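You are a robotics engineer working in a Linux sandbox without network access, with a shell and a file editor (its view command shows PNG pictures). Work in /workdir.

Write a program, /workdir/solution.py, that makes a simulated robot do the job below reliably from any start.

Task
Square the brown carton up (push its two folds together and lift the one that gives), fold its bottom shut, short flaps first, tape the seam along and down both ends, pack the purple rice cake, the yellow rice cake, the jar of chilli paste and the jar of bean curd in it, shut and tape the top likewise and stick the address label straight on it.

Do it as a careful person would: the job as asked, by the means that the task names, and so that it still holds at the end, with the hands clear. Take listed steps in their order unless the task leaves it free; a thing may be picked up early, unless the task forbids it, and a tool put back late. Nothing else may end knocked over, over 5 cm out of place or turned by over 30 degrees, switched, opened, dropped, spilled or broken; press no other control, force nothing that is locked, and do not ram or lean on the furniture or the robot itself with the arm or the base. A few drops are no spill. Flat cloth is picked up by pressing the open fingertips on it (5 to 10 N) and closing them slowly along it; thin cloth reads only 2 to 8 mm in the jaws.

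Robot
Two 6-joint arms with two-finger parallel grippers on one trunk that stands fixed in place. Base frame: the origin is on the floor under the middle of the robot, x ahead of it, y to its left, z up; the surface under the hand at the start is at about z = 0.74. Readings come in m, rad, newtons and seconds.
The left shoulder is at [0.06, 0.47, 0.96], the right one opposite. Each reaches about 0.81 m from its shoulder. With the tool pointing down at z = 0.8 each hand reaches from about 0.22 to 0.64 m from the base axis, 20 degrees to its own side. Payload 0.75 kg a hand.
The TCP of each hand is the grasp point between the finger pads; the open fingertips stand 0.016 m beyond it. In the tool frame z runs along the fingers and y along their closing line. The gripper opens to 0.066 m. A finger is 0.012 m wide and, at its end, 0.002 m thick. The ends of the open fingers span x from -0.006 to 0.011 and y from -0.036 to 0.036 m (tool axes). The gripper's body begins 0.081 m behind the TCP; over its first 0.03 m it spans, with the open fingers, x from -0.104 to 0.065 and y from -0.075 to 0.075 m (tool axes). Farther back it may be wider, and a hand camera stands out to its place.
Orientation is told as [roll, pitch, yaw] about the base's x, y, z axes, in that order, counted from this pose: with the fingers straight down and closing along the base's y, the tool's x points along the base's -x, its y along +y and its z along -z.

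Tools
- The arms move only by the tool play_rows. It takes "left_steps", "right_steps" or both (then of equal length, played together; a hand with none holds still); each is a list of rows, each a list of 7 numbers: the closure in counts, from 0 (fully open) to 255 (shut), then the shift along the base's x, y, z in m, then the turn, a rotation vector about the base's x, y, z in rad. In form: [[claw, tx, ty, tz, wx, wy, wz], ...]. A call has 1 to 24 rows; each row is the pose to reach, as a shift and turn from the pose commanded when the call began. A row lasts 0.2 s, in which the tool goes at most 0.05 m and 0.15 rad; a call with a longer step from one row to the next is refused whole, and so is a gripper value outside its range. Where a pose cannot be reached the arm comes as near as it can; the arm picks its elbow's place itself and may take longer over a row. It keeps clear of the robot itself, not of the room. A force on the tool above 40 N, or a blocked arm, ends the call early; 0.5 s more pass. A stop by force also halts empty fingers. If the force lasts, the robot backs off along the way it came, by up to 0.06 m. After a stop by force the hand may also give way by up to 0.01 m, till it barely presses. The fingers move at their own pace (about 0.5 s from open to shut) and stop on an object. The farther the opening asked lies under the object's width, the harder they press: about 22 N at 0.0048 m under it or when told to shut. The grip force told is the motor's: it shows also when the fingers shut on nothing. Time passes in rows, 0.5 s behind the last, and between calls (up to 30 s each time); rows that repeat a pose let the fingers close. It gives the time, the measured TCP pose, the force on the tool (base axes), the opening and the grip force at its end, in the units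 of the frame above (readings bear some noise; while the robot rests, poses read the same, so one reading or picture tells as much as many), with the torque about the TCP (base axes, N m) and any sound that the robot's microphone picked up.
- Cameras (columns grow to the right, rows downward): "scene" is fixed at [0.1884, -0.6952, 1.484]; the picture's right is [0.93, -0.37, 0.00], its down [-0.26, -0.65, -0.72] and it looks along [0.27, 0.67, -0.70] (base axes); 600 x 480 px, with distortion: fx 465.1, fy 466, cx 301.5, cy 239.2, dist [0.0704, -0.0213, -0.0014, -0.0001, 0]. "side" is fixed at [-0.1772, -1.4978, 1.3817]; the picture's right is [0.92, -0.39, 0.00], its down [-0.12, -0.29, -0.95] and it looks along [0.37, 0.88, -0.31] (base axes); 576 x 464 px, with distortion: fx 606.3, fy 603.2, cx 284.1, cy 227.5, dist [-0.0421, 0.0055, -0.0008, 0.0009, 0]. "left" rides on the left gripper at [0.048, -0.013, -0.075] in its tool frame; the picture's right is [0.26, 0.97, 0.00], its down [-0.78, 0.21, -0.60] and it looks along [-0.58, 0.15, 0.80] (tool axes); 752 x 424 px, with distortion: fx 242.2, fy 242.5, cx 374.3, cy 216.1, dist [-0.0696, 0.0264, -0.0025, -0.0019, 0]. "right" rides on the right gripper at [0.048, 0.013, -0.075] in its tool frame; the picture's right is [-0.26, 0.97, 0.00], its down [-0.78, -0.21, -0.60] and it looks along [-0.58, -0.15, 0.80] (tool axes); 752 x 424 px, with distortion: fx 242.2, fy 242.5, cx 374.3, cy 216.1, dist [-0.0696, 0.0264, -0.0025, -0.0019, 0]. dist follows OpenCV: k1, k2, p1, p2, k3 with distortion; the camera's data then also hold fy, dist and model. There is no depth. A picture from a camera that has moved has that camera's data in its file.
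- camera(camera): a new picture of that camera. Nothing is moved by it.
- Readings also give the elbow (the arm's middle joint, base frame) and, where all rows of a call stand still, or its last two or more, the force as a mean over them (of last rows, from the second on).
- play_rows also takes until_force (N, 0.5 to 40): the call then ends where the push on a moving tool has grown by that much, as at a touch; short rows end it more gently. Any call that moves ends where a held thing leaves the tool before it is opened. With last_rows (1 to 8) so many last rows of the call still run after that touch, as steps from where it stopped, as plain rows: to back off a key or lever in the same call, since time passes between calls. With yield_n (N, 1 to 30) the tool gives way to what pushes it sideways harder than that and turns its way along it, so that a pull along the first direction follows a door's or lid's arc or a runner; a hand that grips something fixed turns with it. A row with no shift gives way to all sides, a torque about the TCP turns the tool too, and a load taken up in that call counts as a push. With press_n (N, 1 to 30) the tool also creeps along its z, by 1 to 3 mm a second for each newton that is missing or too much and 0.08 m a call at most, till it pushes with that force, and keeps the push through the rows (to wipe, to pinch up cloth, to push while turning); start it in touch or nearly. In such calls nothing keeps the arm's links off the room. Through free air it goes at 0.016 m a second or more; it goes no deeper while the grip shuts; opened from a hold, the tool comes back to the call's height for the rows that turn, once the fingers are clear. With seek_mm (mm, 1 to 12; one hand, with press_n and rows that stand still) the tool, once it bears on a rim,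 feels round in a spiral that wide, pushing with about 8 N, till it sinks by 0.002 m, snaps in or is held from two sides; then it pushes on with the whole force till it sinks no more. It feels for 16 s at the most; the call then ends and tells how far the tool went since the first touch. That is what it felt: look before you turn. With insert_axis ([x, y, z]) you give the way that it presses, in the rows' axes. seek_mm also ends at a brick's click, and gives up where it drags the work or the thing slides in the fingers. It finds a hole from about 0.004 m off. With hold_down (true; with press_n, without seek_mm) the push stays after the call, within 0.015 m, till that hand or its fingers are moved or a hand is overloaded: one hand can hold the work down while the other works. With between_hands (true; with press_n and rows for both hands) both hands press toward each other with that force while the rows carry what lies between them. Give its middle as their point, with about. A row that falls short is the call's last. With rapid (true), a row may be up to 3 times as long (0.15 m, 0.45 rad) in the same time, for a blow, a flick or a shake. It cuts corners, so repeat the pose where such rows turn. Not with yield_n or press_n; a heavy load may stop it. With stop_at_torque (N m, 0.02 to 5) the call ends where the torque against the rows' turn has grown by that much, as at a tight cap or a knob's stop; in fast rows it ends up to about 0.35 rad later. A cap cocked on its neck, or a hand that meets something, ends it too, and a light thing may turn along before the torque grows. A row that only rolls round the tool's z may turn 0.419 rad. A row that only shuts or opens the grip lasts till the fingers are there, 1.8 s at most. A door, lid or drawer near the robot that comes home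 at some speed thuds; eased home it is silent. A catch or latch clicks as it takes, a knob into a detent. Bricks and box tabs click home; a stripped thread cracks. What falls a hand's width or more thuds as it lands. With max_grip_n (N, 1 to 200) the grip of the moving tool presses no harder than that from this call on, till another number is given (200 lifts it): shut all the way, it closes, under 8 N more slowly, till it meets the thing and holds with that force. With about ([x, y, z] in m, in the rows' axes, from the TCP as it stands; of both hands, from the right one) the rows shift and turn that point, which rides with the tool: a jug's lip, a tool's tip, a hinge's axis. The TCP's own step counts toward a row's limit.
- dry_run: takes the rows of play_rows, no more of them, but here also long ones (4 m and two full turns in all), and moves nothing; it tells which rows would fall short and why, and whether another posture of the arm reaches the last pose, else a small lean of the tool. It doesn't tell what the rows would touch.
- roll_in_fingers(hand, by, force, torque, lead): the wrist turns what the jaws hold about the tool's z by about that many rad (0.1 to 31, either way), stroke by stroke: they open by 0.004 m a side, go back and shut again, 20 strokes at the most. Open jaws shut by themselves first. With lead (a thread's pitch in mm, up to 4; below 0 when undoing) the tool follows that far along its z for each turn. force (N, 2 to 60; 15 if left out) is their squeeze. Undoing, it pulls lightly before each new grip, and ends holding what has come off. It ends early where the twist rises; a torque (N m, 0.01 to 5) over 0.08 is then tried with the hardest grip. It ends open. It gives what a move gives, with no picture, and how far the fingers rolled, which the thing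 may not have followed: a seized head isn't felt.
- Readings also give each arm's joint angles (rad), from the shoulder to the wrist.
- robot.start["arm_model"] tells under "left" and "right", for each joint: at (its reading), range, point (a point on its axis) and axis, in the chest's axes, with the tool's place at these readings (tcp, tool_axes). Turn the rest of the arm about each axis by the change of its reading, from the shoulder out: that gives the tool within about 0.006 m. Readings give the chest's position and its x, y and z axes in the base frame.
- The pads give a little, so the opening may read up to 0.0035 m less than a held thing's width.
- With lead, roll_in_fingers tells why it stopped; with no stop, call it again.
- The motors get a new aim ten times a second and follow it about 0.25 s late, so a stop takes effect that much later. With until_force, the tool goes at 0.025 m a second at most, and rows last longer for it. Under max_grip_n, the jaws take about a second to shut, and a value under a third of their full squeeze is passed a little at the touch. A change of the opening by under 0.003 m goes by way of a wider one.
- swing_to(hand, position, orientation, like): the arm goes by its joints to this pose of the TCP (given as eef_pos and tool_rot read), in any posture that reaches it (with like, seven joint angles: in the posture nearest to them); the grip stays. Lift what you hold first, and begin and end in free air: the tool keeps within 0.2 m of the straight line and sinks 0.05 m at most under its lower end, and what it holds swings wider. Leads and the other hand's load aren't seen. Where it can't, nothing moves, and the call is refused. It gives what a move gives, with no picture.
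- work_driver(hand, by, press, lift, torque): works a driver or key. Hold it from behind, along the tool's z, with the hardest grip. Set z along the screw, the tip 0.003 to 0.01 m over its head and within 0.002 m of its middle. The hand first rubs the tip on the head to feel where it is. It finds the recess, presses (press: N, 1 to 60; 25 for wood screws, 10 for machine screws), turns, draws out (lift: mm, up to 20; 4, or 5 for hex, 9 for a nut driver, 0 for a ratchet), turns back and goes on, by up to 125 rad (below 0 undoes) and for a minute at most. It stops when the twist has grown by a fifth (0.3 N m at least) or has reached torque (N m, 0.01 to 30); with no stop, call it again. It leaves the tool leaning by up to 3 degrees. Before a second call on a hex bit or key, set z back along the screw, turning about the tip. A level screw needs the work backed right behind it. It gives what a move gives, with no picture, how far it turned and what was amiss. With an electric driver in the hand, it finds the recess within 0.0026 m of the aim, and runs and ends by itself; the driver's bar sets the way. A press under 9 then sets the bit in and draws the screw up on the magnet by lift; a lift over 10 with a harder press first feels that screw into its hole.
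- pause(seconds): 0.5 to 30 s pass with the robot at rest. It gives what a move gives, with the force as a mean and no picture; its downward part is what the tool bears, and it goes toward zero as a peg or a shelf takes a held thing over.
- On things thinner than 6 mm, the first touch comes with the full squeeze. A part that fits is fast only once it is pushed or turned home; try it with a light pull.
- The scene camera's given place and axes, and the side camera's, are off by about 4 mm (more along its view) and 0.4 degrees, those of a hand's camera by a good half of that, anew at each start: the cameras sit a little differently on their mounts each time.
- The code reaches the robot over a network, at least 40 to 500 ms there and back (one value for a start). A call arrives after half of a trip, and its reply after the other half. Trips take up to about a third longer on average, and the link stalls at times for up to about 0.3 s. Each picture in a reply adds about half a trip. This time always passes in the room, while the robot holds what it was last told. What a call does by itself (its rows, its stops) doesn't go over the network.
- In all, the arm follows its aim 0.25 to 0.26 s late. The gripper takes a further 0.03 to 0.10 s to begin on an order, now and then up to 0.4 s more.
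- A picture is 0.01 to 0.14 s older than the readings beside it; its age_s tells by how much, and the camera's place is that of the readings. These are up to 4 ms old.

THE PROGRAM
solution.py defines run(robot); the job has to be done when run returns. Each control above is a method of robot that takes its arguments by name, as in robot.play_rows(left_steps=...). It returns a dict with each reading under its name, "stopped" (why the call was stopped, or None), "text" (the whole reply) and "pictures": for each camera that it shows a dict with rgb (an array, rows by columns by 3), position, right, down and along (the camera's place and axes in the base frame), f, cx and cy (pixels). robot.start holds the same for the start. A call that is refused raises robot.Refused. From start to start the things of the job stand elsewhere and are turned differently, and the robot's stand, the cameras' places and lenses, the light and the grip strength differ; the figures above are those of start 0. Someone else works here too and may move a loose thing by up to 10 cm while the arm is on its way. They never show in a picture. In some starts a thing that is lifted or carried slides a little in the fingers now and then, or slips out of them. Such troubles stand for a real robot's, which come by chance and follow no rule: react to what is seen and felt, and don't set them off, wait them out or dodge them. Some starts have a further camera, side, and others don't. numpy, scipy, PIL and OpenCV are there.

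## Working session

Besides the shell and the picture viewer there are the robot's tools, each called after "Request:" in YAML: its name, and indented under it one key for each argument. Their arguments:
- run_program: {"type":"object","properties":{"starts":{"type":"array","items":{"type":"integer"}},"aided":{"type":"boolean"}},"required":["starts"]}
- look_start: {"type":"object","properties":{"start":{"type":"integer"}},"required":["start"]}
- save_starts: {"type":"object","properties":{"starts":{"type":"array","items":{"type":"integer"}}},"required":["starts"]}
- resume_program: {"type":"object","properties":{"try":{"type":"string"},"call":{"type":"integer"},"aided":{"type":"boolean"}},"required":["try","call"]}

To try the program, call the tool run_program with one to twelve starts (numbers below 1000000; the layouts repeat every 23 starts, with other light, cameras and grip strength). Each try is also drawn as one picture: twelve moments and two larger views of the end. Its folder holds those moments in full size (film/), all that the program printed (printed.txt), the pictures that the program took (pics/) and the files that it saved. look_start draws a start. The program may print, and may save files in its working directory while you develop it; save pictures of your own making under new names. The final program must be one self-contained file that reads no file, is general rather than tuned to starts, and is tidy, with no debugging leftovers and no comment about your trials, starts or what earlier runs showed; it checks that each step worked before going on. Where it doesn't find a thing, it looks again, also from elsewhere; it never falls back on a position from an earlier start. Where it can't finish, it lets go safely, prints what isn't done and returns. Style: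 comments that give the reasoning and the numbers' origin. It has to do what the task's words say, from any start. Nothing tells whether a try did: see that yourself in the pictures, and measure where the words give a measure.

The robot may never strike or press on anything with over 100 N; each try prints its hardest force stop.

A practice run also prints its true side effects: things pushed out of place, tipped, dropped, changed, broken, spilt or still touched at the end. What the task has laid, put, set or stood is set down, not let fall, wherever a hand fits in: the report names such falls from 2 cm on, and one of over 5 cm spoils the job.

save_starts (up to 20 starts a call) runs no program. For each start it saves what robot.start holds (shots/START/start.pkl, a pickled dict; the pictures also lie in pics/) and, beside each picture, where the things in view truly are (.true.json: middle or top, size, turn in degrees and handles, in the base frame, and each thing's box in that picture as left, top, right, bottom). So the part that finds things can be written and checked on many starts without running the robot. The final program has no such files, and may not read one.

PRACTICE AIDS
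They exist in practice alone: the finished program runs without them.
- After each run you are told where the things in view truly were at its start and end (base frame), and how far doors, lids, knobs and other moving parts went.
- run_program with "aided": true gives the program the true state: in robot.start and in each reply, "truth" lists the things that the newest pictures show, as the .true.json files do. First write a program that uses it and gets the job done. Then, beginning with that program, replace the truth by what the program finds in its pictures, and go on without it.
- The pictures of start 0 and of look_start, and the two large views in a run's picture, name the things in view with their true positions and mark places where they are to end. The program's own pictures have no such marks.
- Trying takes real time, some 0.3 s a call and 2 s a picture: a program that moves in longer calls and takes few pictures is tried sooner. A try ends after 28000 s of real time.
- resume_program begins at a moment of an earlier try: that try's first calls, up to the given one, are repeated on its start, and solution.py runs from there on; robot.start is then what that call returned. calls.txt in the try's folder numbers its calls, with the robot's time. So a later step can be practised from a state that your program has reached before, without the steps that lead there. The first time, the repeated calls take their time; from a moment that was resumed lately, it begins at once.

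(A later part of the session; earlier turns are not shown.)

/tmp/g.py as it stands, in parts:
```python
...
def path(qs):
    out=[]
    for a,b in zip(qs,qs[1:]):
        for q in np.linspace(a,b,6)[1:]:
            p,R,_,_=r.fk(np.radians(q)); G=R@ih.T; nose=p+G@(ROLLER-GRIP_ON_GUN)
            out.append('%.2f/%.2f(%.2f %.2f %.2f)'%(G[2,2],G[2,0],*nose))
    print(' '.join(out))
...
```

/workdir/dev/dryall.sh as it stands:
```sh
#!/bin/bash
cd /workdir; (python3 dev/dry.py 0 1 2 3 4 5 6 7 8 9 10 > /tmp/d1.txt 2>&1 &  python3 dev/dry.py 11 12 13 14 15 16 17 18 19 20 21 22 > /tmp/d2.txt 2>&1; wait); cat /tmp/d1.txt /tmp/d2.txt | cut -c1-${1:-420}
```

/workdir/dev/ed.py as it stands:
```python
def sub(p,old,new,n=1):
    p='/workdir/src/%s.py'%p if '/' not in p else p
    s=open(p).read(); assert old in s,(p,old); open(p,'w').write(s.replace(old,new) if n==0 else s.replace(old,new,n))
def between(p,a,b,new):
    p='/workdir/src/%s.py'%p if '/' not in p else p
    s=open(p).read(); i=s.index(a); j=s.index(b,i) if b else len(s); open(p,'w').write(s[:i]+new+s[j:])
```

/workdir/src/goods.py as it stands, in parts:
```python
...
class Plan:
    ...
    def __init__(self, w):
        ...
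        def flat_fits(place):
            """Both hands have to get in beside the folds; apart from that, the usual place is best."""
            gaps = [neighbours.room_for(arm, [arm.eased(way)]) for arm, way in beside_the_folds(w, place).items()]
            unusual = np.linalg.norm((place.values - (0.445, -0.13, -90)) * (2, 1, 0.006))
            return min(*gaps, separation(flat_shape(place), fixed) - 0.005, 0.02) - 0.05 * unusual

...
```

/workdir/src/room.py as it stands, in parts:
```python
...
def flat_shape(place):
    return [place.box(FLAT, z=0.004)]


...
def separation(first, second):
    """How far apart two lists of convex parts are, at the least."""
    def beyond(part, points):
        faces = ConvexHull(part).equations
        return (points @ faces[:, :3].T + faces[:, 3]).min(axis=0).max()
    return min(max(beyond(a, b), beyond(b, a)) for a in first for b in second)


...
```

```bash
cd /workdir; cat src/motion.py; cat src/eyes.py
```

```text
from room import *

# ---------------------------------------------------------------- moving

class Robot:
    """Moves both arms through way points, with the joints' give and friction allowed for."""

    def __init__(self, robot):
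        self.robot, self.room = robot, Room()
        self.left, self.right = Arm("left", robot.start), Arm("right", robot.start)
        self.arms = (self.left, self.right)

    def read(self, reply):
        for arm in self.arms:
            arm.read(reply)

    def note(self, thing, place):
        """Take note of where a thing now is; None if it has left the table."""
        thing.place = place
        if place:
            self.room.put(thing.name, thing.shape(place))
        else:
            self.room.drop(thing.name)

    def move(self, paths, step=0.03, swing=0.1, hold=0, **options):
        """Play the paths, at most `step` m and `swing` rad a row.

        Returns False where the robot stopped the move."""
        paths = listed(paths)
        ways = {arm: [arm.goal] for arm in paths}
        for targets in zip(*paths.values()):
            pairs = [(ways[arm][-1], target) for arm, target in zip(paths, targets)]
            count = int(np.ceil(max(max(np.linalg.norm(b.p - a.p) / step, np.linalg.norm(rotvec(b.R @ a.R.T)) / swing,
                                        np.linalg.norm(b.push - a.push) / 5, 1) for a, b in pairs)))
            for arm, (a, b) in zip(paths, pairs):
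                ways[arm] += [a.toward(b, k / count) for k in range(1, count + 1)]
        plans = {arm: arm.plan(ways[arm][1:] + ways[arm][-1:] * hold) for arm in paths}
        rows = self.split_long_rows(plans)
        calls = -(-len(rows) // 24)
        for part in np.array_split(np.arange(len(rows)), calls):
            steps = {arm.name + "_steps": [] for arm in paths}
            for k in part:
                for arm, (way, _, _, (p, R)) in zip(paths, rows[k]):
                    arm.gap = arm.gap if way.gap is None else way.gap
                    steps[arm.name + "_steps"].append([float(value) for value in (
                        255 * (1 - arm.gap / FULL_OPENING), *(p - arm.command[0]), *rotvec(R @ arm.command[1].T))])
            reply = self.robot.play_rows(**steps, **options)
            self.read(reply)
            for arm, row in zip(paths, rows[part[-1]]):
                arm.goal, arm.q_goal, arm.slack, arm.command = row
            if reply["stopped"]:
                for arm in self.arms:
                    arm.rebase()
            for arm in self.arms:
                # Everything that is carried is at least 0.02 m thick.
                if arm.held and arm.width < 0.008:
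                    self.note(arm.held, Place(*arm.point(arm.load[1])[:2], arm.held.place.yaw))
                    arm.empty()
                    raise Slipped("the %s hand lost what it held" % arm.name)
            if reply["stopped"]:
                return False
        return True

    @staticmethod
    def split_long_rows(plans):
        """Rows for all arms, with further ones put in where the commands lie too far apart."""
        rows, before = [], [arm.command for arm in plans]
        for row in zip(*plans.values()):
            count = int(np.ceil(max(max(np.linalg.norm(p - p0) / 0.048, np.linalg.norm(rotvec(R @ R0.T)) / 0.145, 1)
                                    for (p0, R0), (_, _, _, (p, R)) in zip(before, row))))
            for t in np.arange(1, count + 1) / count:
                rows.append([(*state, (p0 + (p - p0) * t, slerp(R0, R, t)))
                             for (p0, R0), (*state, (p, R)) in zip(before, row)])
            before = [entry[3] for entry in row]
        return rows

    def go(self, paths, within=None, **options):
        """A move through free air; with `within` (m) it is corrected until it is that near."""
        paths = listed(paths)
        if not self.move(paths, **options):
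            raise Failed("a hand met something on its way")
        for arm in paths:
            if arm.adrift:
                p, R = arm.command
                arm.command, arm.adrift = (p + arm.p - arm.goal.p, arm.R @ arm.goal.R.T @ R), False
                self.move({arm: arm.goal})
        for _ in range(3 if within else 0):
            off = [arm for arm in paths if np.linalg.norm(arm.behind()) > within]
            if not off:
                break
            for arm in off:
                if np.linalg.norm(arm.p - arm.goal.p) > 0.016:
                    raise Failed("the %s hand is held up on its way" % arm.name)
                error = arm.q_goal - arm.q
                if abs(arm.q[4]) < 0.3:
                    error[[3, 5]] = 0
                # A joint that stopped short needs a longer lead; one that overshot leads the other way.
                short = error * arm.slack > 0
                arm.bias = np.clip(arm.bias + error * np.where(short, 1.0, 0.5), -0.02, 0.02)
                arm.q_goal = arm.q_goal - error
            self.move({arm: arm.goal for arm in off})

    def grip(self, arm, gap, **options):
        self.move({arm: arm.goal.moved(gap=gap)}, hold=2, **options)

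    def travel(self, ways, pace=1.0):
        """A wide move, {arm: way point}, by the joints and over whatever stands in between."""
        for arm in self.arms:
            if arm not in ways:
                self.room.put("other arm", arm_shape(arm))
        routes = {arm: self.room.route(arm, way) for arm, way in ways.items()}
        self.room.drop("other arm")
        paths = {arm: [] for arm in ways}
        for leg in range(3):
            count = int(np.ceil(max(np.abs(q[leg + 1] - q[leg]).max() for q in routes.values()) / 0.2))
            for arm, q in routes.items():
                paths[arm] += [Way(*arm.fk(between)[:2]) for between in np.linspace(q[leg], q[leg + 1], count + 1)[1:]]
                arm.bias = np.zeros(6)
        self.go({arm: paths[arm][:-1] + [way] for arm, way in ways.items()}, step=0.045 * pace, swing=0.14 * pace)

    def bear(self, ways, reach):
        """Press on surfaces whose places are known only within `reach`, with the way points' pushes.

        A soft arm comes to rest on the surface whatever it was told, so its way point is moved to
        there until the two agree. Returns, for each arm, how far along its push the way point went."""
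        shifts = dict.fromkeys(ways, 0.0)
        for _ in range(6):
            self.move({arm: way.moved(unit(way.push) * shifts[arm]) for arm, way in ways.items()}, step=0.006)
            ahead = {arm: -arm.behind() @ unit(way.push) for arm, way in ways.items()}
            shifts = {arm: shifts[arm] + ahead[arm] for arm in ways}
            if max(map(abs, shifts.values())) > reach:
                break
            if max(map(abs, ahead.values())) < 0.003:
                return shifts
        raise Failed("a hand finds nothing to bear on")

    def withdraw(self):
        """Both hands stop pushing and come back along their fingers and up; empty ones open a little first."""
        def back(arm, distance, up):
            return Way(arm.p - arm.R[:, 2] * distance + Z * up, arm.R, gap=None if arm.held else max(arm.gap, 0.03))

        for arm in self.arms:
            for paths in ([back(arm, 0, 0)] * 3, [back(arm, 0.03, 0.01), back(arm, 0.05, 0.06)]):
                try:
                    self.move({arm: paths}, step=0.015)
                except Failed:
                    break
from motion import *

# ---------------------------------------------------------------- finding things

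CELL = 0.004
GRID = np.stack(np.meshgrid(np.arange(0.05, 0.95, CELL), np.arange(-0.8, 0.7, CELL), TABLE, indexing="ij"), -1)[:, :, 0]


def oblong(length, width, u0=0.0, v0=0.0, hollow=None):
    """A region in a thing's own axes; with `hollow` only a rim of that width."""
    def region(u, v):
        depth = np.minimum(length / 2 - np.abs(u - u0), width / 2 - np.abs(v - v0))
        return (depth > 0) & (depth < (hollow or 1))
    return region


def ring(inner, outer, u0=0.0, v0=0.0):
    return lambda u, v: np.abs(np.hypot(u - u0, v - v0) - (inner + outer) / 2) <= (outer - inner) / 2


class Thing:
    """Something on the table: what it looks like and where it was last seen.

    Its patches (colours, height, region, weight) serve the search; its outline, in `colours`
    against what is `behind` it, serves the fit."""

    def __init__(self, name, shape, colours, patches, yaws=(0,), convex=True, behind=(GREEN,), face=None):
        self.name, self.shape, self.colours, self.patches, self.yaws = name, shape, colours, patches, yaws
        self.convex, self.behind, self.face = convex, behind, face or shape
        self.place = None

    def search(self, views, others=(), within=None):
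        """The place at which the patches best match the pictures laid over the table, if any does.

        A pixel counts for a patch where it has the patch's colour, and against it where the table shows."""
        free = [~view.silhouette(others, 2) if others else True for view in views]
        maps = []
        for colours, height, _, _ in self.patches:
            votes = np.array([view.sample((view.shows(*colours) & clear) * 1 - (view.shows(GREEN) & (GREEN not in colours)),
                                          GRID + Z * height) for view, clear in zip(views, free)])
            voters = len(views) if GREEN in colours else np.maximum(np.abs(votes).sum(axis=0), 1)
            maps.append((votes.sum(axis=0) / voters).astype(np.float32))
        near = np.linalg.norm(GRID - self.place.centre, axis=2) < within if within else True
        steps = np.arange(-66, 67) * CELL
        offsets = np.stack(np.meshgrid(steps, steps, 0.0, indexing="ij"), -1)[:, :, 0]
        best, place = 0.0, None
        for yaw in self.yaws:
            u, v, _ = np.moveaxis(offsets @ turn(Z, yaw), -1, 0)
            scores = []
            for evidence, (_, _, region, weight) in zip(maps, self.patches):
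                kernel = region(u, v).astype(np.float32)
                scores.append(cv2.filter2D(evidence, -1, kernel / kernel.sum(), borderType=cv2.BORDER_CONSTANT) * weight)
            # The first patch has to be there: at least a quarter of it.
            score = np.where(near & (scores[0] > 0.25 * self.patches[0][3]), sum(scores), 0)
            if score.max() > best:
                best, place = score.max(), Place(*GRID.reshape(-1, 3)[score.argmax(), :2], yaw)
        return place

    def fit(self, views, place, others=(), trusted=None):
        outlines = outlines_of(views, self.face(place), self.colours, others, self.convex, self.behind)
        return Fit(lambda *values: self.face(Place(*values)), place.values, (0.02, 0.02, 15), outlines, trusted)


def outlines_of(views, parts, colours, others=(), convex=False, behind=(GREEN,), slack=0.015):
    """In each picture the border of the coloured pieces that lie mostly where the parts are expected."""
    outlines = []
    for view in views:
        distance = np.linalg.norm(np.vstack(parts).mean(axis=0) - view.position)
        expected = view.silhouette(parts, slack * view.f / distance)
        mask = view.shows(*colours) & ~(view.silhouette(others, 2) if others else np.False_)
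        # Closing joins across creases and gaps; opening takes off the fringes of other things.
        pieces = [piece for piece in blobs(grow(grow(grow(grow(mask, -1), 3), -4), 2), 25)
                  if (piece & expected).sum() > 0.6 * piece.sum()]
        if pieces:
            mask = grow(np.any(pieces, axis=0), 1) & mask | np.any(pieces, axis=0)
            if convex:
                hull = cv2.convexHull(np.argwhere(mask)[:, ::-1].astype(np.int32))
                mask = cv2.fillConvexPoly(np.zeros(mask.shape, np.uint8), hull, 1) > 0
            outlines.append(view.outline(mask, behind))
    return outlines


def cake(name, colour):
    """A band of print runs round its middle, so the ends count most."""
    return Thing(name, cake_shape, (colour,), [((colour,), 0.022, oblong(0.112, 0.04), 0.5),
                                               ((colour,), 0.022, oblong(0.026, 0.036, 0.043), 0.5),
                                               ((colour,), 0.022, oblong(0.026, 0.036, -0.043), 0.5),
                                               ((GREEN,), 0.015, oblong(0.16, 0.09, hollow=0.012), 0.3)], range(-90, 90, 10))


def jar(name, colour):
    return Thing(name, jar_shape, (colour,), [((colour,), JAR_HEIGHT, ring(0, 0.021), 1),
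                                              ((GREEN,), JAR_HEIGHT, ring(0.03, 0.04), 0.5)])


def things_of_the_job():
    """In the order of the search: what is found first hides its colours from the later ones."""
    return [
        Thing("flat carton", flat_shape, (BROWN,), [((BROWN,), 0.012, oblong(0.4, 0.27), 1),
                                                    ((GREEN,), 0.005, oblong(0.46, 0.33, hollow=0.02), 0.5)],
              range(-135, -44, 5)),
        Thing("tape gun", gun_shape, (RED, ORANGE), [((ORANGE,), 0.053, ring(0.04, 0.053, *ROLL[:2]), 1),
                                                     ((RED,), 0.053, ring(0, 0.034, *ROLL[:2]), 1),
                                                     ((RED,), 0.04, oblong(0.125, 0.018, *HANDLE[:2]), 1)],
              range(-180, 180, 6), convex=False),
        cake("purple rice cake", PURPLE), cake("yellow rice cake", YELLOW),
        jar("jar of chilli paste", RED), jar("jar of bean curd", YELLOW),
        Thing("leaflet", leaflet_shape, (), [((LIGHT,), 0.015, oblong(0.03, 0.39, 0.02), 1),
                                             ((GREEN,), 0, oblong(0.03, 0.41, -0.02), 1),
                                             ((CREAM, BROWN), 0.13, oblong(0.08, 0.39, 0.08), 3)], range(-40, 41, 4)),
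        Thing("label feeder", feeder_shape, (LIGHT,), [((LIGHT,), FEEDER[2], oblong(0.108, 0.07), 1),
                                                       ((DARK,), FEEDER[2], oblong(0.115, 0.108, 0.026, hollow=0.014), 1),
                                                       ((GREEN,), 0.04, oblong(0.23, 0.2, 0.015, hollow=0.02), 0.7)],
              range(-60, 61, 6), convex=False, behind=(GREEN, DARK), face=label_shape)]


class Carton:
    """The squared carton: its place, the height of its rim and the angles of its upper flaps."""

    def __init__(self, place, rim):
        self.place, self.rim, self.short, self.long = place, rim, (0, 0), (0, 0)

    def shape(self, x, y, yaw, *angles):
        return carton_shape(Place(x, y, yaw), self.rim, angles[:2], angles[2:])

    @property
    def values(self):
        return vec(*self.place.values, *self.short, *self.long)

    def at(self, u=0.0, v=0.0, z=0.0):
        """A point counted from the middle of the rim."""
        return self.place.at(u, v, self.rim + z)


class Worker(Robot):
    """The robot with its cameras and what it knows of the things."""

    def __init__(self, robot):
        super().__init__(robot)
        self.casts = {name: colour_cast(picture["rgb"]) for name, picture in robot.start["pictures"].items()}
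        self.scene_error = np.zeros(6)
        self.things = {thing.name: thing for thing in things_of_the_job()}
        self.flat, self.gun, *_, self.leaflet, self.feeder = self.things.values()
        self.goods = [thing for name, thing in self.things.items() if "cake" in name or "jar" in name]
        self.table = self.plan = self.tube = self.carton = None

    def view(self, name, arm=None):
        return View(self.robot.camera(camera=name)["pictures"][name], self.casts[name], arm)

    def look(self, *arms):
        """Pictures from the scene camera and from these hands."""
        return [self.view("scene").corrected(self.scene_error)] + [self.view(arm.name, arm) for arm in arms]

    def gaze(self, arm, target, toward, pitch, distance):
        """A way point from which the hand's camera has the target in the clear strip beside the fingers.

        The hand leans by `pitch` toward the level direction, or further if it has no room like that."""
        toward = unit(toward * vec(1, 1, 0))
        point = vec(0.048, -0.013 * arm.side, -0.075) + vec(-0.3, 0.12 * arm.side, 1) * (distance + 0.075)
        ways = [Way(target, frame(lean(toward, pitch + more), -toward), point, gap=FULL_OPENING) for more in (0, 7, -7, 14, 21, 28)]
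        return max(ways, key=lambda way: min(self.room.room_for(arm, [way]), 0.03))

    def alike(self, thing):
        """The parts of other things that could be mistaken for this one."""
        colours = set(thing.patches[0][0] + thing.colours) if thing.colours else {BROWN}
        return [part for other in self.things.values() if other is not thing and other.place
                and colours & set(other.colours) for part in other.shape(other.place)]

    def find(self, thing, views, within=None, trusted=None):
        """Search the pictures for the thing and fit its outline. Returns the fit, or None if it doesn't show."""
        others = self.alike(thing)
        place = thing.search(views, others, within)
        if place is None:
            return None
        if thing.colours:
            fit = thing.fit(views, place, others, trusted)
            if fit.support < 25 or fit.agreement < 0.5:
                return None
            place = Place(*fit.values)
        self.note(thing, place)
        return fit if thing.colours else True

    def survey(self):
        """Look over the table, from further poses until everything has been found."""
        views = [View(self.robot.start["pictures"]["scene"], self.casts["scene"])]
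        for count, (x, y, pitch, yaw) in enumerate(((0.27, 0.16, -3, -15), (0.33, 0.37, -3, -20), (0.42, 0.25, -12, 0),
                                                    (0.3, 0.15, 10, 30), (0.4, 0.45, 15, -45))):
            self.travel({arm: Way(vec(x, y * arm.side, 1.13), turn(Z, yaw * arm.side) @ turn(Y, -pitch) @ DOWN, gap=FULL_OPENING)
                         for arm in self.arms})
            views += [self.view(arm.name, arm) for arm in self.arms]
            views += [self.view("scene")] if count % 2 else []
            fit = count and self.find(self.flat, views)
            if not fit:
                continue
            # The large carton shows how each camera is off, so the small things agree between the pictures.
            aligned = [fit.corrected(view) for view in views]
            self.scene_error = fit.errors.get("scene", self.scene_error)
            for thing in self.things.values():
                if thing is not self.flat:
                    self.note(thing, None)
            missing = [thing.name for thing in self.things.values() if thing is not self.flat and not self.find(thing, aligned)]
            if set(missing) <= {"leaflet"}:
                green = blobs(grow(np.any([view.sample(view.shows(GREEN), GRID, False) for view in aligned], axis=0), -2), 1000)
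                self.table = ConvexHull(GRID[np.any(green, axis=0)][:, :2]).equations
                return
        raise Failed("not everything was found on the table")

    def on_table(self, points):
        """How far the outermost point lies within the table's edge."""
        return -(points[:, :2] @ self.table[:, :2].T + self.table[:, 2]).max()

    def find_again(self, thing, arm):
        """Look for a thing that is not where it was: round its last place first, then over the whole table."""
        for x, y, within in ((*thing.place.centre[:2], 0.18), (0.4, 0.3 * arm.side, None), (0.55, 0.1 * arm.side, None),
                             (0.3, 0.05 * arm.side, None)):
            target = vec(np.clip(x, 0.3, 0.58), y, TABLE)
            self.travel({arm: self.gaze(arm, target, target - arm.shoulder, 5, 0.3)})
            if self.find(thing, self.look(arm), within):
                return
        raise Failed("the %s is nowhere to be seen" % thing.name)

    def stand_back(self, target):
        """Both hands go where their cameras see the target from either side; returns the pictures."""
        self.travel({arm: self.gaze(arm, target, X * 0.5 - Y * arm.side, 20, 0.27) for arm in self.arms})
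        return self.look(*self.arms)

    def rest(self, *arms):
        self.travel({arm: Way(vec(0.3, 0.4 * arm.side, 1.08), DOWN, gap=FULL_OPENING) for arm in arms})

    def fit_carton(self, views, shape, guesses, spread, trusted=None):
        """The best fit of a shape of the carton from these guesses; if none serves, from places round about."""
        gun = gun_shape(self.gun.place) if self.gun.place else ()
        fits = []
        for dx, dy in ((0, 0), (0.06, 0), (-0.06, 0), (0, 0.06), (0, -0.06)):
            for x, y, *rest in guesses:
                start = vec(x + dx, y + dy, *rest)
                fits.append(Fit(shape, start, spread, outlines_of(views, shape(*start), (BROWN, ORANGE), gun), trusted))
            best = max(fits, key=lambda fit: fit.support * fit.agreement)
            if best.support > 60 and best.agreement > 0.8:
                break
        if best.support < 40 or best.agreement < 0.65:
            raise Failed("the carton does not look as it should")
        self.room.put("carton", best.parts)
        return best

    def expect(self, **changes):
        """Take note of what has been done to the carton."""
        vars(self.carton).update(changes)
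        self.room.put("carton", self.carton.shape(*self.carton.values))

    def align_on_carton(self, views, hidden, behind=(GREEN,)):
        """The pictures with their cameras set right by the outline of the shut carton, of which a part is hidden."""
        def shut(*values):
            return carton_shape(Place(*values), self.carton.rim + BOARD / 2)

        guess = self.carton.place.values
        fit = Fit(shut, guess, (0.008, 0.008, 3), outlines_of(views, shut(*guess), (BROWN, ORANGE), hidden, behind=behind))
        if fit.support < 60:
            raise Failed("the carton does not show")
        self.expect(place=Place(*fit.values))
        return [fit.corrected(view) for view in views]

    def see_carton(self, views=None, long=()):
        """Measure the carton's place and flaps; without pictures given, from poses that suit.

        `long` lists further angles at which the long flaps may stand."""
        carton = self.carton
        if views is None:
            views = self.stand_back(carton.at(z=-0.02))
        guesses = [carton.values] + [(*carton.values[:5], angle, angle) for angle in long if abs(angle - np.mean(carton.long)) > 10]
        fit = self.fit_carton(views, carton.shape, guesses, (0.02, 0.02, 5, 8, 8, 8, 8))
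        carton.place, carton.short, carton.long = Place(*fit.values[:3]), fit.values[3:5], fit.values[5:]
        return fit
```

```bash
cd /workdir; python3 - <<'E'
import sys; sys.path.insert(0,'dev')
from ed import *
sub('goods',"separation(flat_shape(place), fixed) - 0.005, 0.02) - 0.05 * unusual","separation(flat_shape(place), fixed) - 0.005, 0.011) - 0.05 * unusual")
E
JOLT=1 dev/dryall.sh 260
```

```text
0 t=832 flat [  0.432  -0.122 -95.   ] 11 pack -0.025 route drag_by_flap r 12 route put_in l 12 | stand_on_its_top/l/slab -8
1 t=864 flat [   0.42   -0.1  -100.  ] 12 pack -0.025 | stand_on_its_top/r/slab -6
2 t=841 flat [  0.445  -0.205 -95.   ] 2 pack -0.075 | pick/l/feeder -12 stand_on_its_top/r/slab -8 take_label/l/slab -21
3 t=845 flat [  0.445  -0.1   -95.   ] 11 pack -0.025 route drag_by_flap r 12 | stand_on_its_top/r/slab -5
4 t=833 flat [   0.42    -0.077 -100.   ] 12 pack -0.025 | stand_on_its_top/r/slab -15
5 t=830 flat [  0.445  -0.13  -90.   ] 16 pack -0.025 | stand_on_its_top/l/slab -9 stand_on_its_top/r/slab -9
6 t=840 flat [  0.445  -0.13  -90.   ] 16 pack -0.025 | stand_on_its_top/r/slab -6
7 t=880 flat [  0.445  -0.085 -85.   ] 12 pack -0.025 | stand_on_its_top/r/slab -8
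8 t=840 flat [  0.445  -0.107 -95.   ] 11 pack -0.025 route drag_by_flap r 12 |
9 t=835 flat [   0.432   -0.107 -100.   ] 16 pack -0.025 route drag_by_flap r 12 | stand_on_its_top/r/slab -6
10 t=885 flat [   0.432   -0.137 -100.   ] 12 pack -0.025 | stand_on_its_top/r/slab -6
11 t=812 flat [  0.42   -0.077 -85.   ] 3 pack -0.025 | stand_on_its_top/l/slab -12
12 t=852 flat [  0.42   -0.122 -85.   ] 7 pack -0.025 | stand_on_its_top/r/slab -7
13 t=836 flat [   0.42    -0.077 -100.   ] 6 pack -0.025 route drag_by_flap r 12 | stand_on_its_top/l/slab -12 stand_on_its_top/r/slab -16
14 t=836 flat [  0.445  -0.13  -90.   ] 16 pack -0.025 |
15 t=840 flat [  0.432  -0.107 -90.   ] 13 pack -0.025 route drag_by_flap r 12 | stand_on_its_top/r/slab -12
16 t=818 flat [   0.42   -0.1  -100.  ] 10 pack -0.025 | stand_on_its_top/r/slab -39
17 t=848 flat [   0.42    -0.077 -100.   ] 7 pack -0.025 | stand_on_its_top/r/slab -16
18 t=817 flat [  0.432  -0.107 -95.   ] 11 pack -0.025 |
19 t=829 flat [   0.432   -0.122 -100.   ] 11 pack -0.025 | stand_on_its_top/r/slab -5
20 t=807 flat [  0.432  -0.1   -90.   ] 11 pack -0.025 |
21 t=827 flat [  0.432  -0.137 -95.   ] 13 pack -0.025 route drag_by_flap r 12 |
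22 t=835 flat [  0.445  -0.077 -85.   ] 12 pack -0.025 | stand_on_its_top/l/slab -8
```

```bash
cd /workdir; cat src/fold.py; cat src/pack.py
```

```text
from square import *

# ---------------------------------------------------------------- folding flaps
# A crease springs back: held for some seconds at an angle, a flap comes to rest at 0.8 of it less 24 degrees.
# The long flaps pass only over short ones that lie level, so those are bent far into the carton.


def on_flap(carton, inward, angle, radius, R, point, force=0.0, gap=None, aside=0.0):
    """A tool point on the outside of the short flap that folds along `inward`."""
    c, s = cos_sin(angle)
    outside = Z * s - inward * c
    hinge = carton.at(0, aside, -0.005) - inward * LENGTH / 2
    return Way(hinge + (inward * s + Z * c) * radius + outside * 0.003, R, point, -outside * force, gap)


def on_short_flap(carton, inward, angle, force=0.0, flipped=False):
    """Fingertips that follow a short flap down into the carton, bearing first with one corner, then the other."""
    side = 1 if flipped else -1
    corners = (0.008, -0.006) if flipped else (-0.006, 0.008)
    return on_flap(carton, inward, angle, 0.06, frame(lean(inward, np.interp(angle, [60, 150], [32, 3])), inward * side),
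                   vec(np.interp(angle, [60, 120], corners), 0, 0.016), force, 0.01)


# The fingertips' way with a long flap: (inward from the wall, above the rim, push inward, push down).
LONG_FLAP_WAY = ((0, 0.066, 2, 0), (0.018, 0.064, 4, 1), (0.033, 0.058, 4, 1.5), (0.047, 0.048, 3, 2.5),
                 (0.058, 0.033, 2, 3.5), (0.064, 0.017, 1, 4), (0.066, 0, 0, 6))


def on_long_flap(carton, arm, inside, height, across=0.0, down=0.0):
    """Open fingers, well apart along the flap so that the carton does not turn.

    Each hand has that side up, and leans so far, as keeps its wrist's joints away from their ends."""
    inward = -carton.place.v * arm.side
    leans, corner = ((44, 35), HEEL) if arm.side > 0 else ((34, 28), TOE)
    return Way(carton.at(-0.035, 0, height + 0.002) + inward * (inside - WIDTH / 2 - 0.002),
               frame(lean(inward, np.interp(inside, [0.02, 0.06], leans)), Z * arm.side), corner, inward * across - Z * down, 0.06)


def fold_long_flaps(w, *arms):
    """These hands fold the long flaps on their sides and keep them down."""
    carton = w.carton
    outside = {arm: min(0.062 * cos_sin(carton.long[int(arm is w.left)])[1], 0) - 0.022 for arm in arms}
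    w.travel({arm: on_long_flap(carton, arm, outside[arm] - 0.01, 0.085) for arm in arms})
    w.go({arm: on_long_flap(carton, arm, outside[arm], 0.062) for arm in arms}, within=0.003)
    for stages in (LONG_FLAP_WAY[:2], LONG_FLAP_WAY[2:3], LONG_FLAP_WAY[3:4], LONG_FLAP_WAY[4:]):
        went = w.move({arm: [on_long_flap(carton, arm, *stage) for stage in stages] for arm in arms}, step=0.011)
        if not went or max(np.linalg.norm(arm.behind()) for arm in arms) > 0.024:
            raise Failed("a long flap jams on a short one")


def leave_long_flaps(w):
    w.robot.pause(seconds=7)
    w.go({arm: [on_long_flap(w.carton, arm, *stage[:2]) for stage in LONG_FLAP_WAY[-2:1:-1]]
          + [on_long_flap(w.carton, arm, -0.03, 0.08)] for arm in w.arms})
    w.expect(short=(90, 90), long=(50, 50))


def drag_by_flap(w, goal, distance=0.015, degrees=5):
    """Bring the open carton this near to its place, by the long flap on its right."""
    carton, right = w.carton, w.right
    for _ in range(3):
        start = carton.place
        if start.near(goal, distance, degrees):
            return

        def pinch(place, up=0.0, gap=None):
            along = -lean(-place.v, carton.long[0])
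            return Way(place.at(0.03, -WIDTH / 2, carton.rim) + along * (FLAP - 0.022 + up), frame(-along, place.u), gap=gap)

        w.travel({right: pinch(start, 0.06, 0.04)})
        w.go({right: pinch(start)}, within=0.002)
        w.grip(right, 0.0)
        w.move({right: [pinch(start.toward(goal, t)) for t in np.linspace(0, 1, 9)]}, step=0.02)
        w.grip(right, 0.04)
        w.go({right: pinch(goal, 0.06)})
        w.expect(place=goal)
        w.see_carton()
    if not carton.place.near(goal, distance + 0.01, degrees + 3):
        raise Failed("the carton could not be brought to its place")


def spread_long_flaps(w, along, hands):
    """Bend the long flaps outward, so that a hand's rail passes between them and the short flaps cannot catch on them.

    `hands` tells for each arm the side of its flap and its tool axes. Both push from within at the
    same place along the carton, so that it does not turn."""
    carton = w.carton

    def inside(angle, force=0.0, up=0.0):
        c, s = cos_sin(angle)
        return {arm: Way(carton.at(along, side * (WIDTH / 2 - 0.006), up - BOARD) + (Z * c + out * s) * 0.068,
                         R, FINGERTIP, (out * c - Z * s) * force, 0.0)
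                for arm, (side, R) in hands.items() for out in [carton.place.v * side]}

    start = -10 - max(*carton.long, 0)
    w.travel(inside(start, 0, 0.045))
    w.go(inside(start), within=0.003)
    w.move([inside(angle, 2) for angle in (0, 20, 40, 60)], step=0.01, hold=10)
    w.go([inside(30, 0, 0.02), inside(30, 0, 0.05)])
    w.expect(long=(-25, -25))
    w.see_carton()


def bend_short_flaps(w):
    """Both hands bend the short flaps far into the empty carton. Returns whether they got there."""
    carton = w.carton

    def short_flaps(angle, force=0.0):
        return {arm: on_short_flap(carton, carton.place.u * arm.side, angle, force, flipped=True) for arm in w.arms}

    first = min(*carton.short, 0) - 20
    w.travel({arm: way.moved(Z * 0.06 - carton.place.u * arm.side * 0.02, gap=0.01) for arm, way in short_flaps(first - 5).items()})
    w.go(short_flaps(first), within=0.003)
    for angles in ((-10, 10, 30), (40, 50, 60, 70), (80, 90, 100, 110, 120), (130, 140), (150, 157)):
        w.go([short_flaps(angle, 3) for angle in angles], step=0.02)
        bent = max(np.linalg.norm(arm.behind()) for arm in w.arms) < 0.014
        if not bent:
            break
    w.robot.pause(seconds=7 if bent else 0.5)
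    w.move([short_flaps(angle) for angle in range(angles[-1], min(angles[-1] - 1, 59), -10)], step=0.02)
    w.go({arm: arm.goal.moved(Z * 0.08) for arm in w.arms})
    return bent


def fold_bottom(w):
    for _ in range(4):
        w.see_carton()
        drag_by_flap(w, w.plan.standing, 0.025, 10)
        if max(w.carton.long) > -12:
            u, v = w.carton.place.u, w.carton.place.v
            spread_long_flaps(w, 0, {w.left: (-1, frame(lean(unit(u + v / 2), 43), turn(Z, 30) @ -v)), w.right: (1, frame(lean(unit(v - u * 0.6), 27), -v))})
            drag_by_flap(w, w.plan.standing, 0.025, 10)
        if bend_short_flaps(w):
            break
    else:
        raise Failed("the short flaps do not go down")
    w.expect(short=(90, 90))
    w.see_carton()
    drag_by_flap(w, w.plan.taping)
    fold_long_flaps(w, *w.arms)
    leave_long_flaps(w)


def fold_top(w):
    """The goods leave room to overbend only the near short flap; the right hand holds the far one down.

    It stands astride the right long flap, so its outer finger also keeps the carton from sliding."""
    carton, (left, right) = w.carton, w.arms
    w.see_carton()
    u = carton.place.u
    astride = turn(u, 20) @ frame(lean(-u, 40), -Z)

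    def short_flaps(angle, force=0.0):
        """On its way down the outer finger keeps 0.015 m from the wall, and the hand's body outside the long flap's end."""
        finger = vec(np.interp(angle, [30, 70], [-0.006, 0.008]), -FULL_OPENING / 2, 0.016)
        radius = min(0.062, inside / cos_sin(max(angle, 1))[1])
        return {left: on_short_flap(carton, u, angle, force),
                right: on_flap(carton, -u, angle, radius, astride, finger, force * 0.062 / radius,
                               FULL_OPENING, np.interp(angle, [40, 90], [-0.062, -0.041]))}

    inside = 0.044
    w.travel({arm: way.moved(Z * 0.04, gap=way.gap) for arm, way in short_flaps(-20).items()})
    w.go(short_flaps(-20), within=0.003)
    w.move([short_flaps(angle, 2) for angle in range(0, 41, 10)], step=0.02)
    for inside in (0.044, 0.034, 0.026):
        w.go([short_flaps(angle, 3) for angle in range(50, 101, 10)], step=0.02)
        if right.behind()[2] > -0.016:
            break
        w.go([short_flaps(angle, 2) for angle in (70, 45)], step=0.02)
    else:
        raise Failed("the far short flap does not go down")
    w.move({right: right.goal.moved(carton.place.v * 0.011)}, step=0.005)
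    # The cakes stop the near flap at about 146 degrees.
    w.move({left: [on_short_flap(carton, u, angle, 3) for angle in range(105, 156, 10)]}, step=0.02)
    w.robot.pause(seconds=10)
    w.move({left: [on_short_flap(carton, u, angle) for angle in range(135, 59, -15)]}, step=0.02)
    w.expect(short=(90, 90))
    fold_long_flaps(w, left)
    leaving = right.goal.moved(push=Z * 0)
    w.go({right: [leaving.moved(carton.place.axes @ offset) for offset in (vec(0.02, -0.02, 0.02), vec(0.07, -0.04, 0.06))]})
    w.expect(long=(carton.long[0], 90))
    fold_long_flaps(w, right)
    leave_long_flaps(w)


def turn_over(w):
    """Clamp the carton between the open left fingers, which roll it over, and the right fingertips as a pivot."""
    carton, (left, right) = w.carton, w.arms
    start, end = carton.place, w.plan.packing
    # The clamp sits at the carton's centre of weight, this far from its bottom.
    depth = 0.085

    def clamp(t, force=9.0, out=0.0, up=0.0):
        c, s = cos_sin(180 * t)
        place = start.toward(end, t)
        # Half-way, with the left hand level, the carton is swung to where that wrist is not stretched.
        v = place.moved(yaw=(-10 - place.yaw) * s).v
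        at = place.at(z=np.interp(t, [0, 1], [UPSIDE_DOWN - depth, depth]) + up)
        half = WIDTH / 2 + 0.002 + out
        return {left: Way(at + v * (half + 0.007 * abs(cos_sin(42 * c)[1])), turn(v, -20 - 180 * t) @ frame(lean(-v, 90 - 42 * c), Z),
                          (0.002, 0, 0.016), -v * force, FULL_OPENING),
                right: Way(at - v * half, frame(lean(turn(Z, 20) @ v, 60), Z), (0.008, 0, 0.016), v * force, 0.0)}

    w.travel(clamp(0, 0, 0.04, 0.1))
    w.go(clamp(0, 0, 0.015), within=0.002)
    w.move(clamp(0), step=0.005)
    w.move([clamp(t, up=0.03 + 0.065 * abs(cos_sin(180 * t)[1]) ** 0.5) for t in (0, 0.05, *np.arange(1, 11) / 10)], step=0.015)
    w.move(clamp(1, up=-0.002), step=0.008)
    w.go([clamp(1, 0, 0.02), clamp(1, 0, 0.04, 0.04)])
    w.expect(place=end, rim=UPRIGHT, short=(0, 0), long=(0, 0))
    w.see_carton()
    drag_by_flap(w, end)
from fold import *

# ---------------------------------------------------------------- packing


def put_in(w, thing, side):
    """Cakes lie side by side at the near end, jars stand at the far end; `side` is -1 or 1."""
    left, place = w.left, w.carton.place
    u, pitch = place.u, packing_pitch(thing)
    # The hand turns or rolls a little, which keeps its rail in the middle of the opening.
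    if is_jar(thing):
        R, at, slant = turn(u, side * 7) @ turn(Z, side * 20) @ frame(lean(u, pitch), -u), place.at(0.068, side * 0.031, 0.049), 0.025
    else:
        R, at, slant = turn(u, side * 13) @ frame(lean(u, pitch), -u), place.at(-0.03, side * 0.029, 0.033), 0
    over = Way(place.at(-0.02, 0, 0.245), frame(lean(u, 26), -u))
    entry, low = Way(at - u * slant + Z * 0.12, R), Way(at - u * slant * 0.4 + Z * 0.04, R)
    w.travel({left: over}, pace=0.7)
    w.go({left: entry}, within=0.003)
    w.move({left: [low, Way(at, R)]}, step=0.01)
    if left.behind()[2] < -0.02:
        w.go({left: [entry, over]}, step=0.02)
        raise Failed("the %s does not go down into the carton" % thing.name)
    left.empty()
    w.grip(left, 0.062)
    thing.place = Place(*at[:2], place.yaw)
    w.move({left: [low, entry, over]}, step=0.02)


def pack(w):
    carton = w.carton

    def packed(thing):
        return np.all(np.abs(carton.place.local(thing.place.centre)[:2]) < (LENGTH / 2, WIDTH / 2))

    if max(carton.long) > -15:
        u, v = carton.place.u, carton.place.v
        spread_long_flaps(w, -0.05, {w.left: (1, frame(lean(unit(u / 2 - v), 9), -v)),
                                     w.right: (-1, frame(lean(unit(u / 2 + v), 9), turn(Z, -30) @ v))})
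    w.rest(w.right)
    for thing, side in zip(w.goods, (-1, 1, -1, 1)):
        if not packed(thing):
            pitch = packing_pitch(thing)
            if best_grasp(w, w.room, thing, thing.place, (pitch,))[1] < 0.004:
                move_aside(w, thing)
            pick(w, thing, (pitch,))
            put_in(w, thing, side)
        w.room.drop(thing.name)
    views = w.stand_back(carton.at())
    w.see_carton(views)
    for thing in w.goods:
        if not thing.search(views, w.alike(thing), 0.06) and w.find(thing, views) and not packed(thing):
            raise Failed("the %s lies outside the carton" % thing.name)
```

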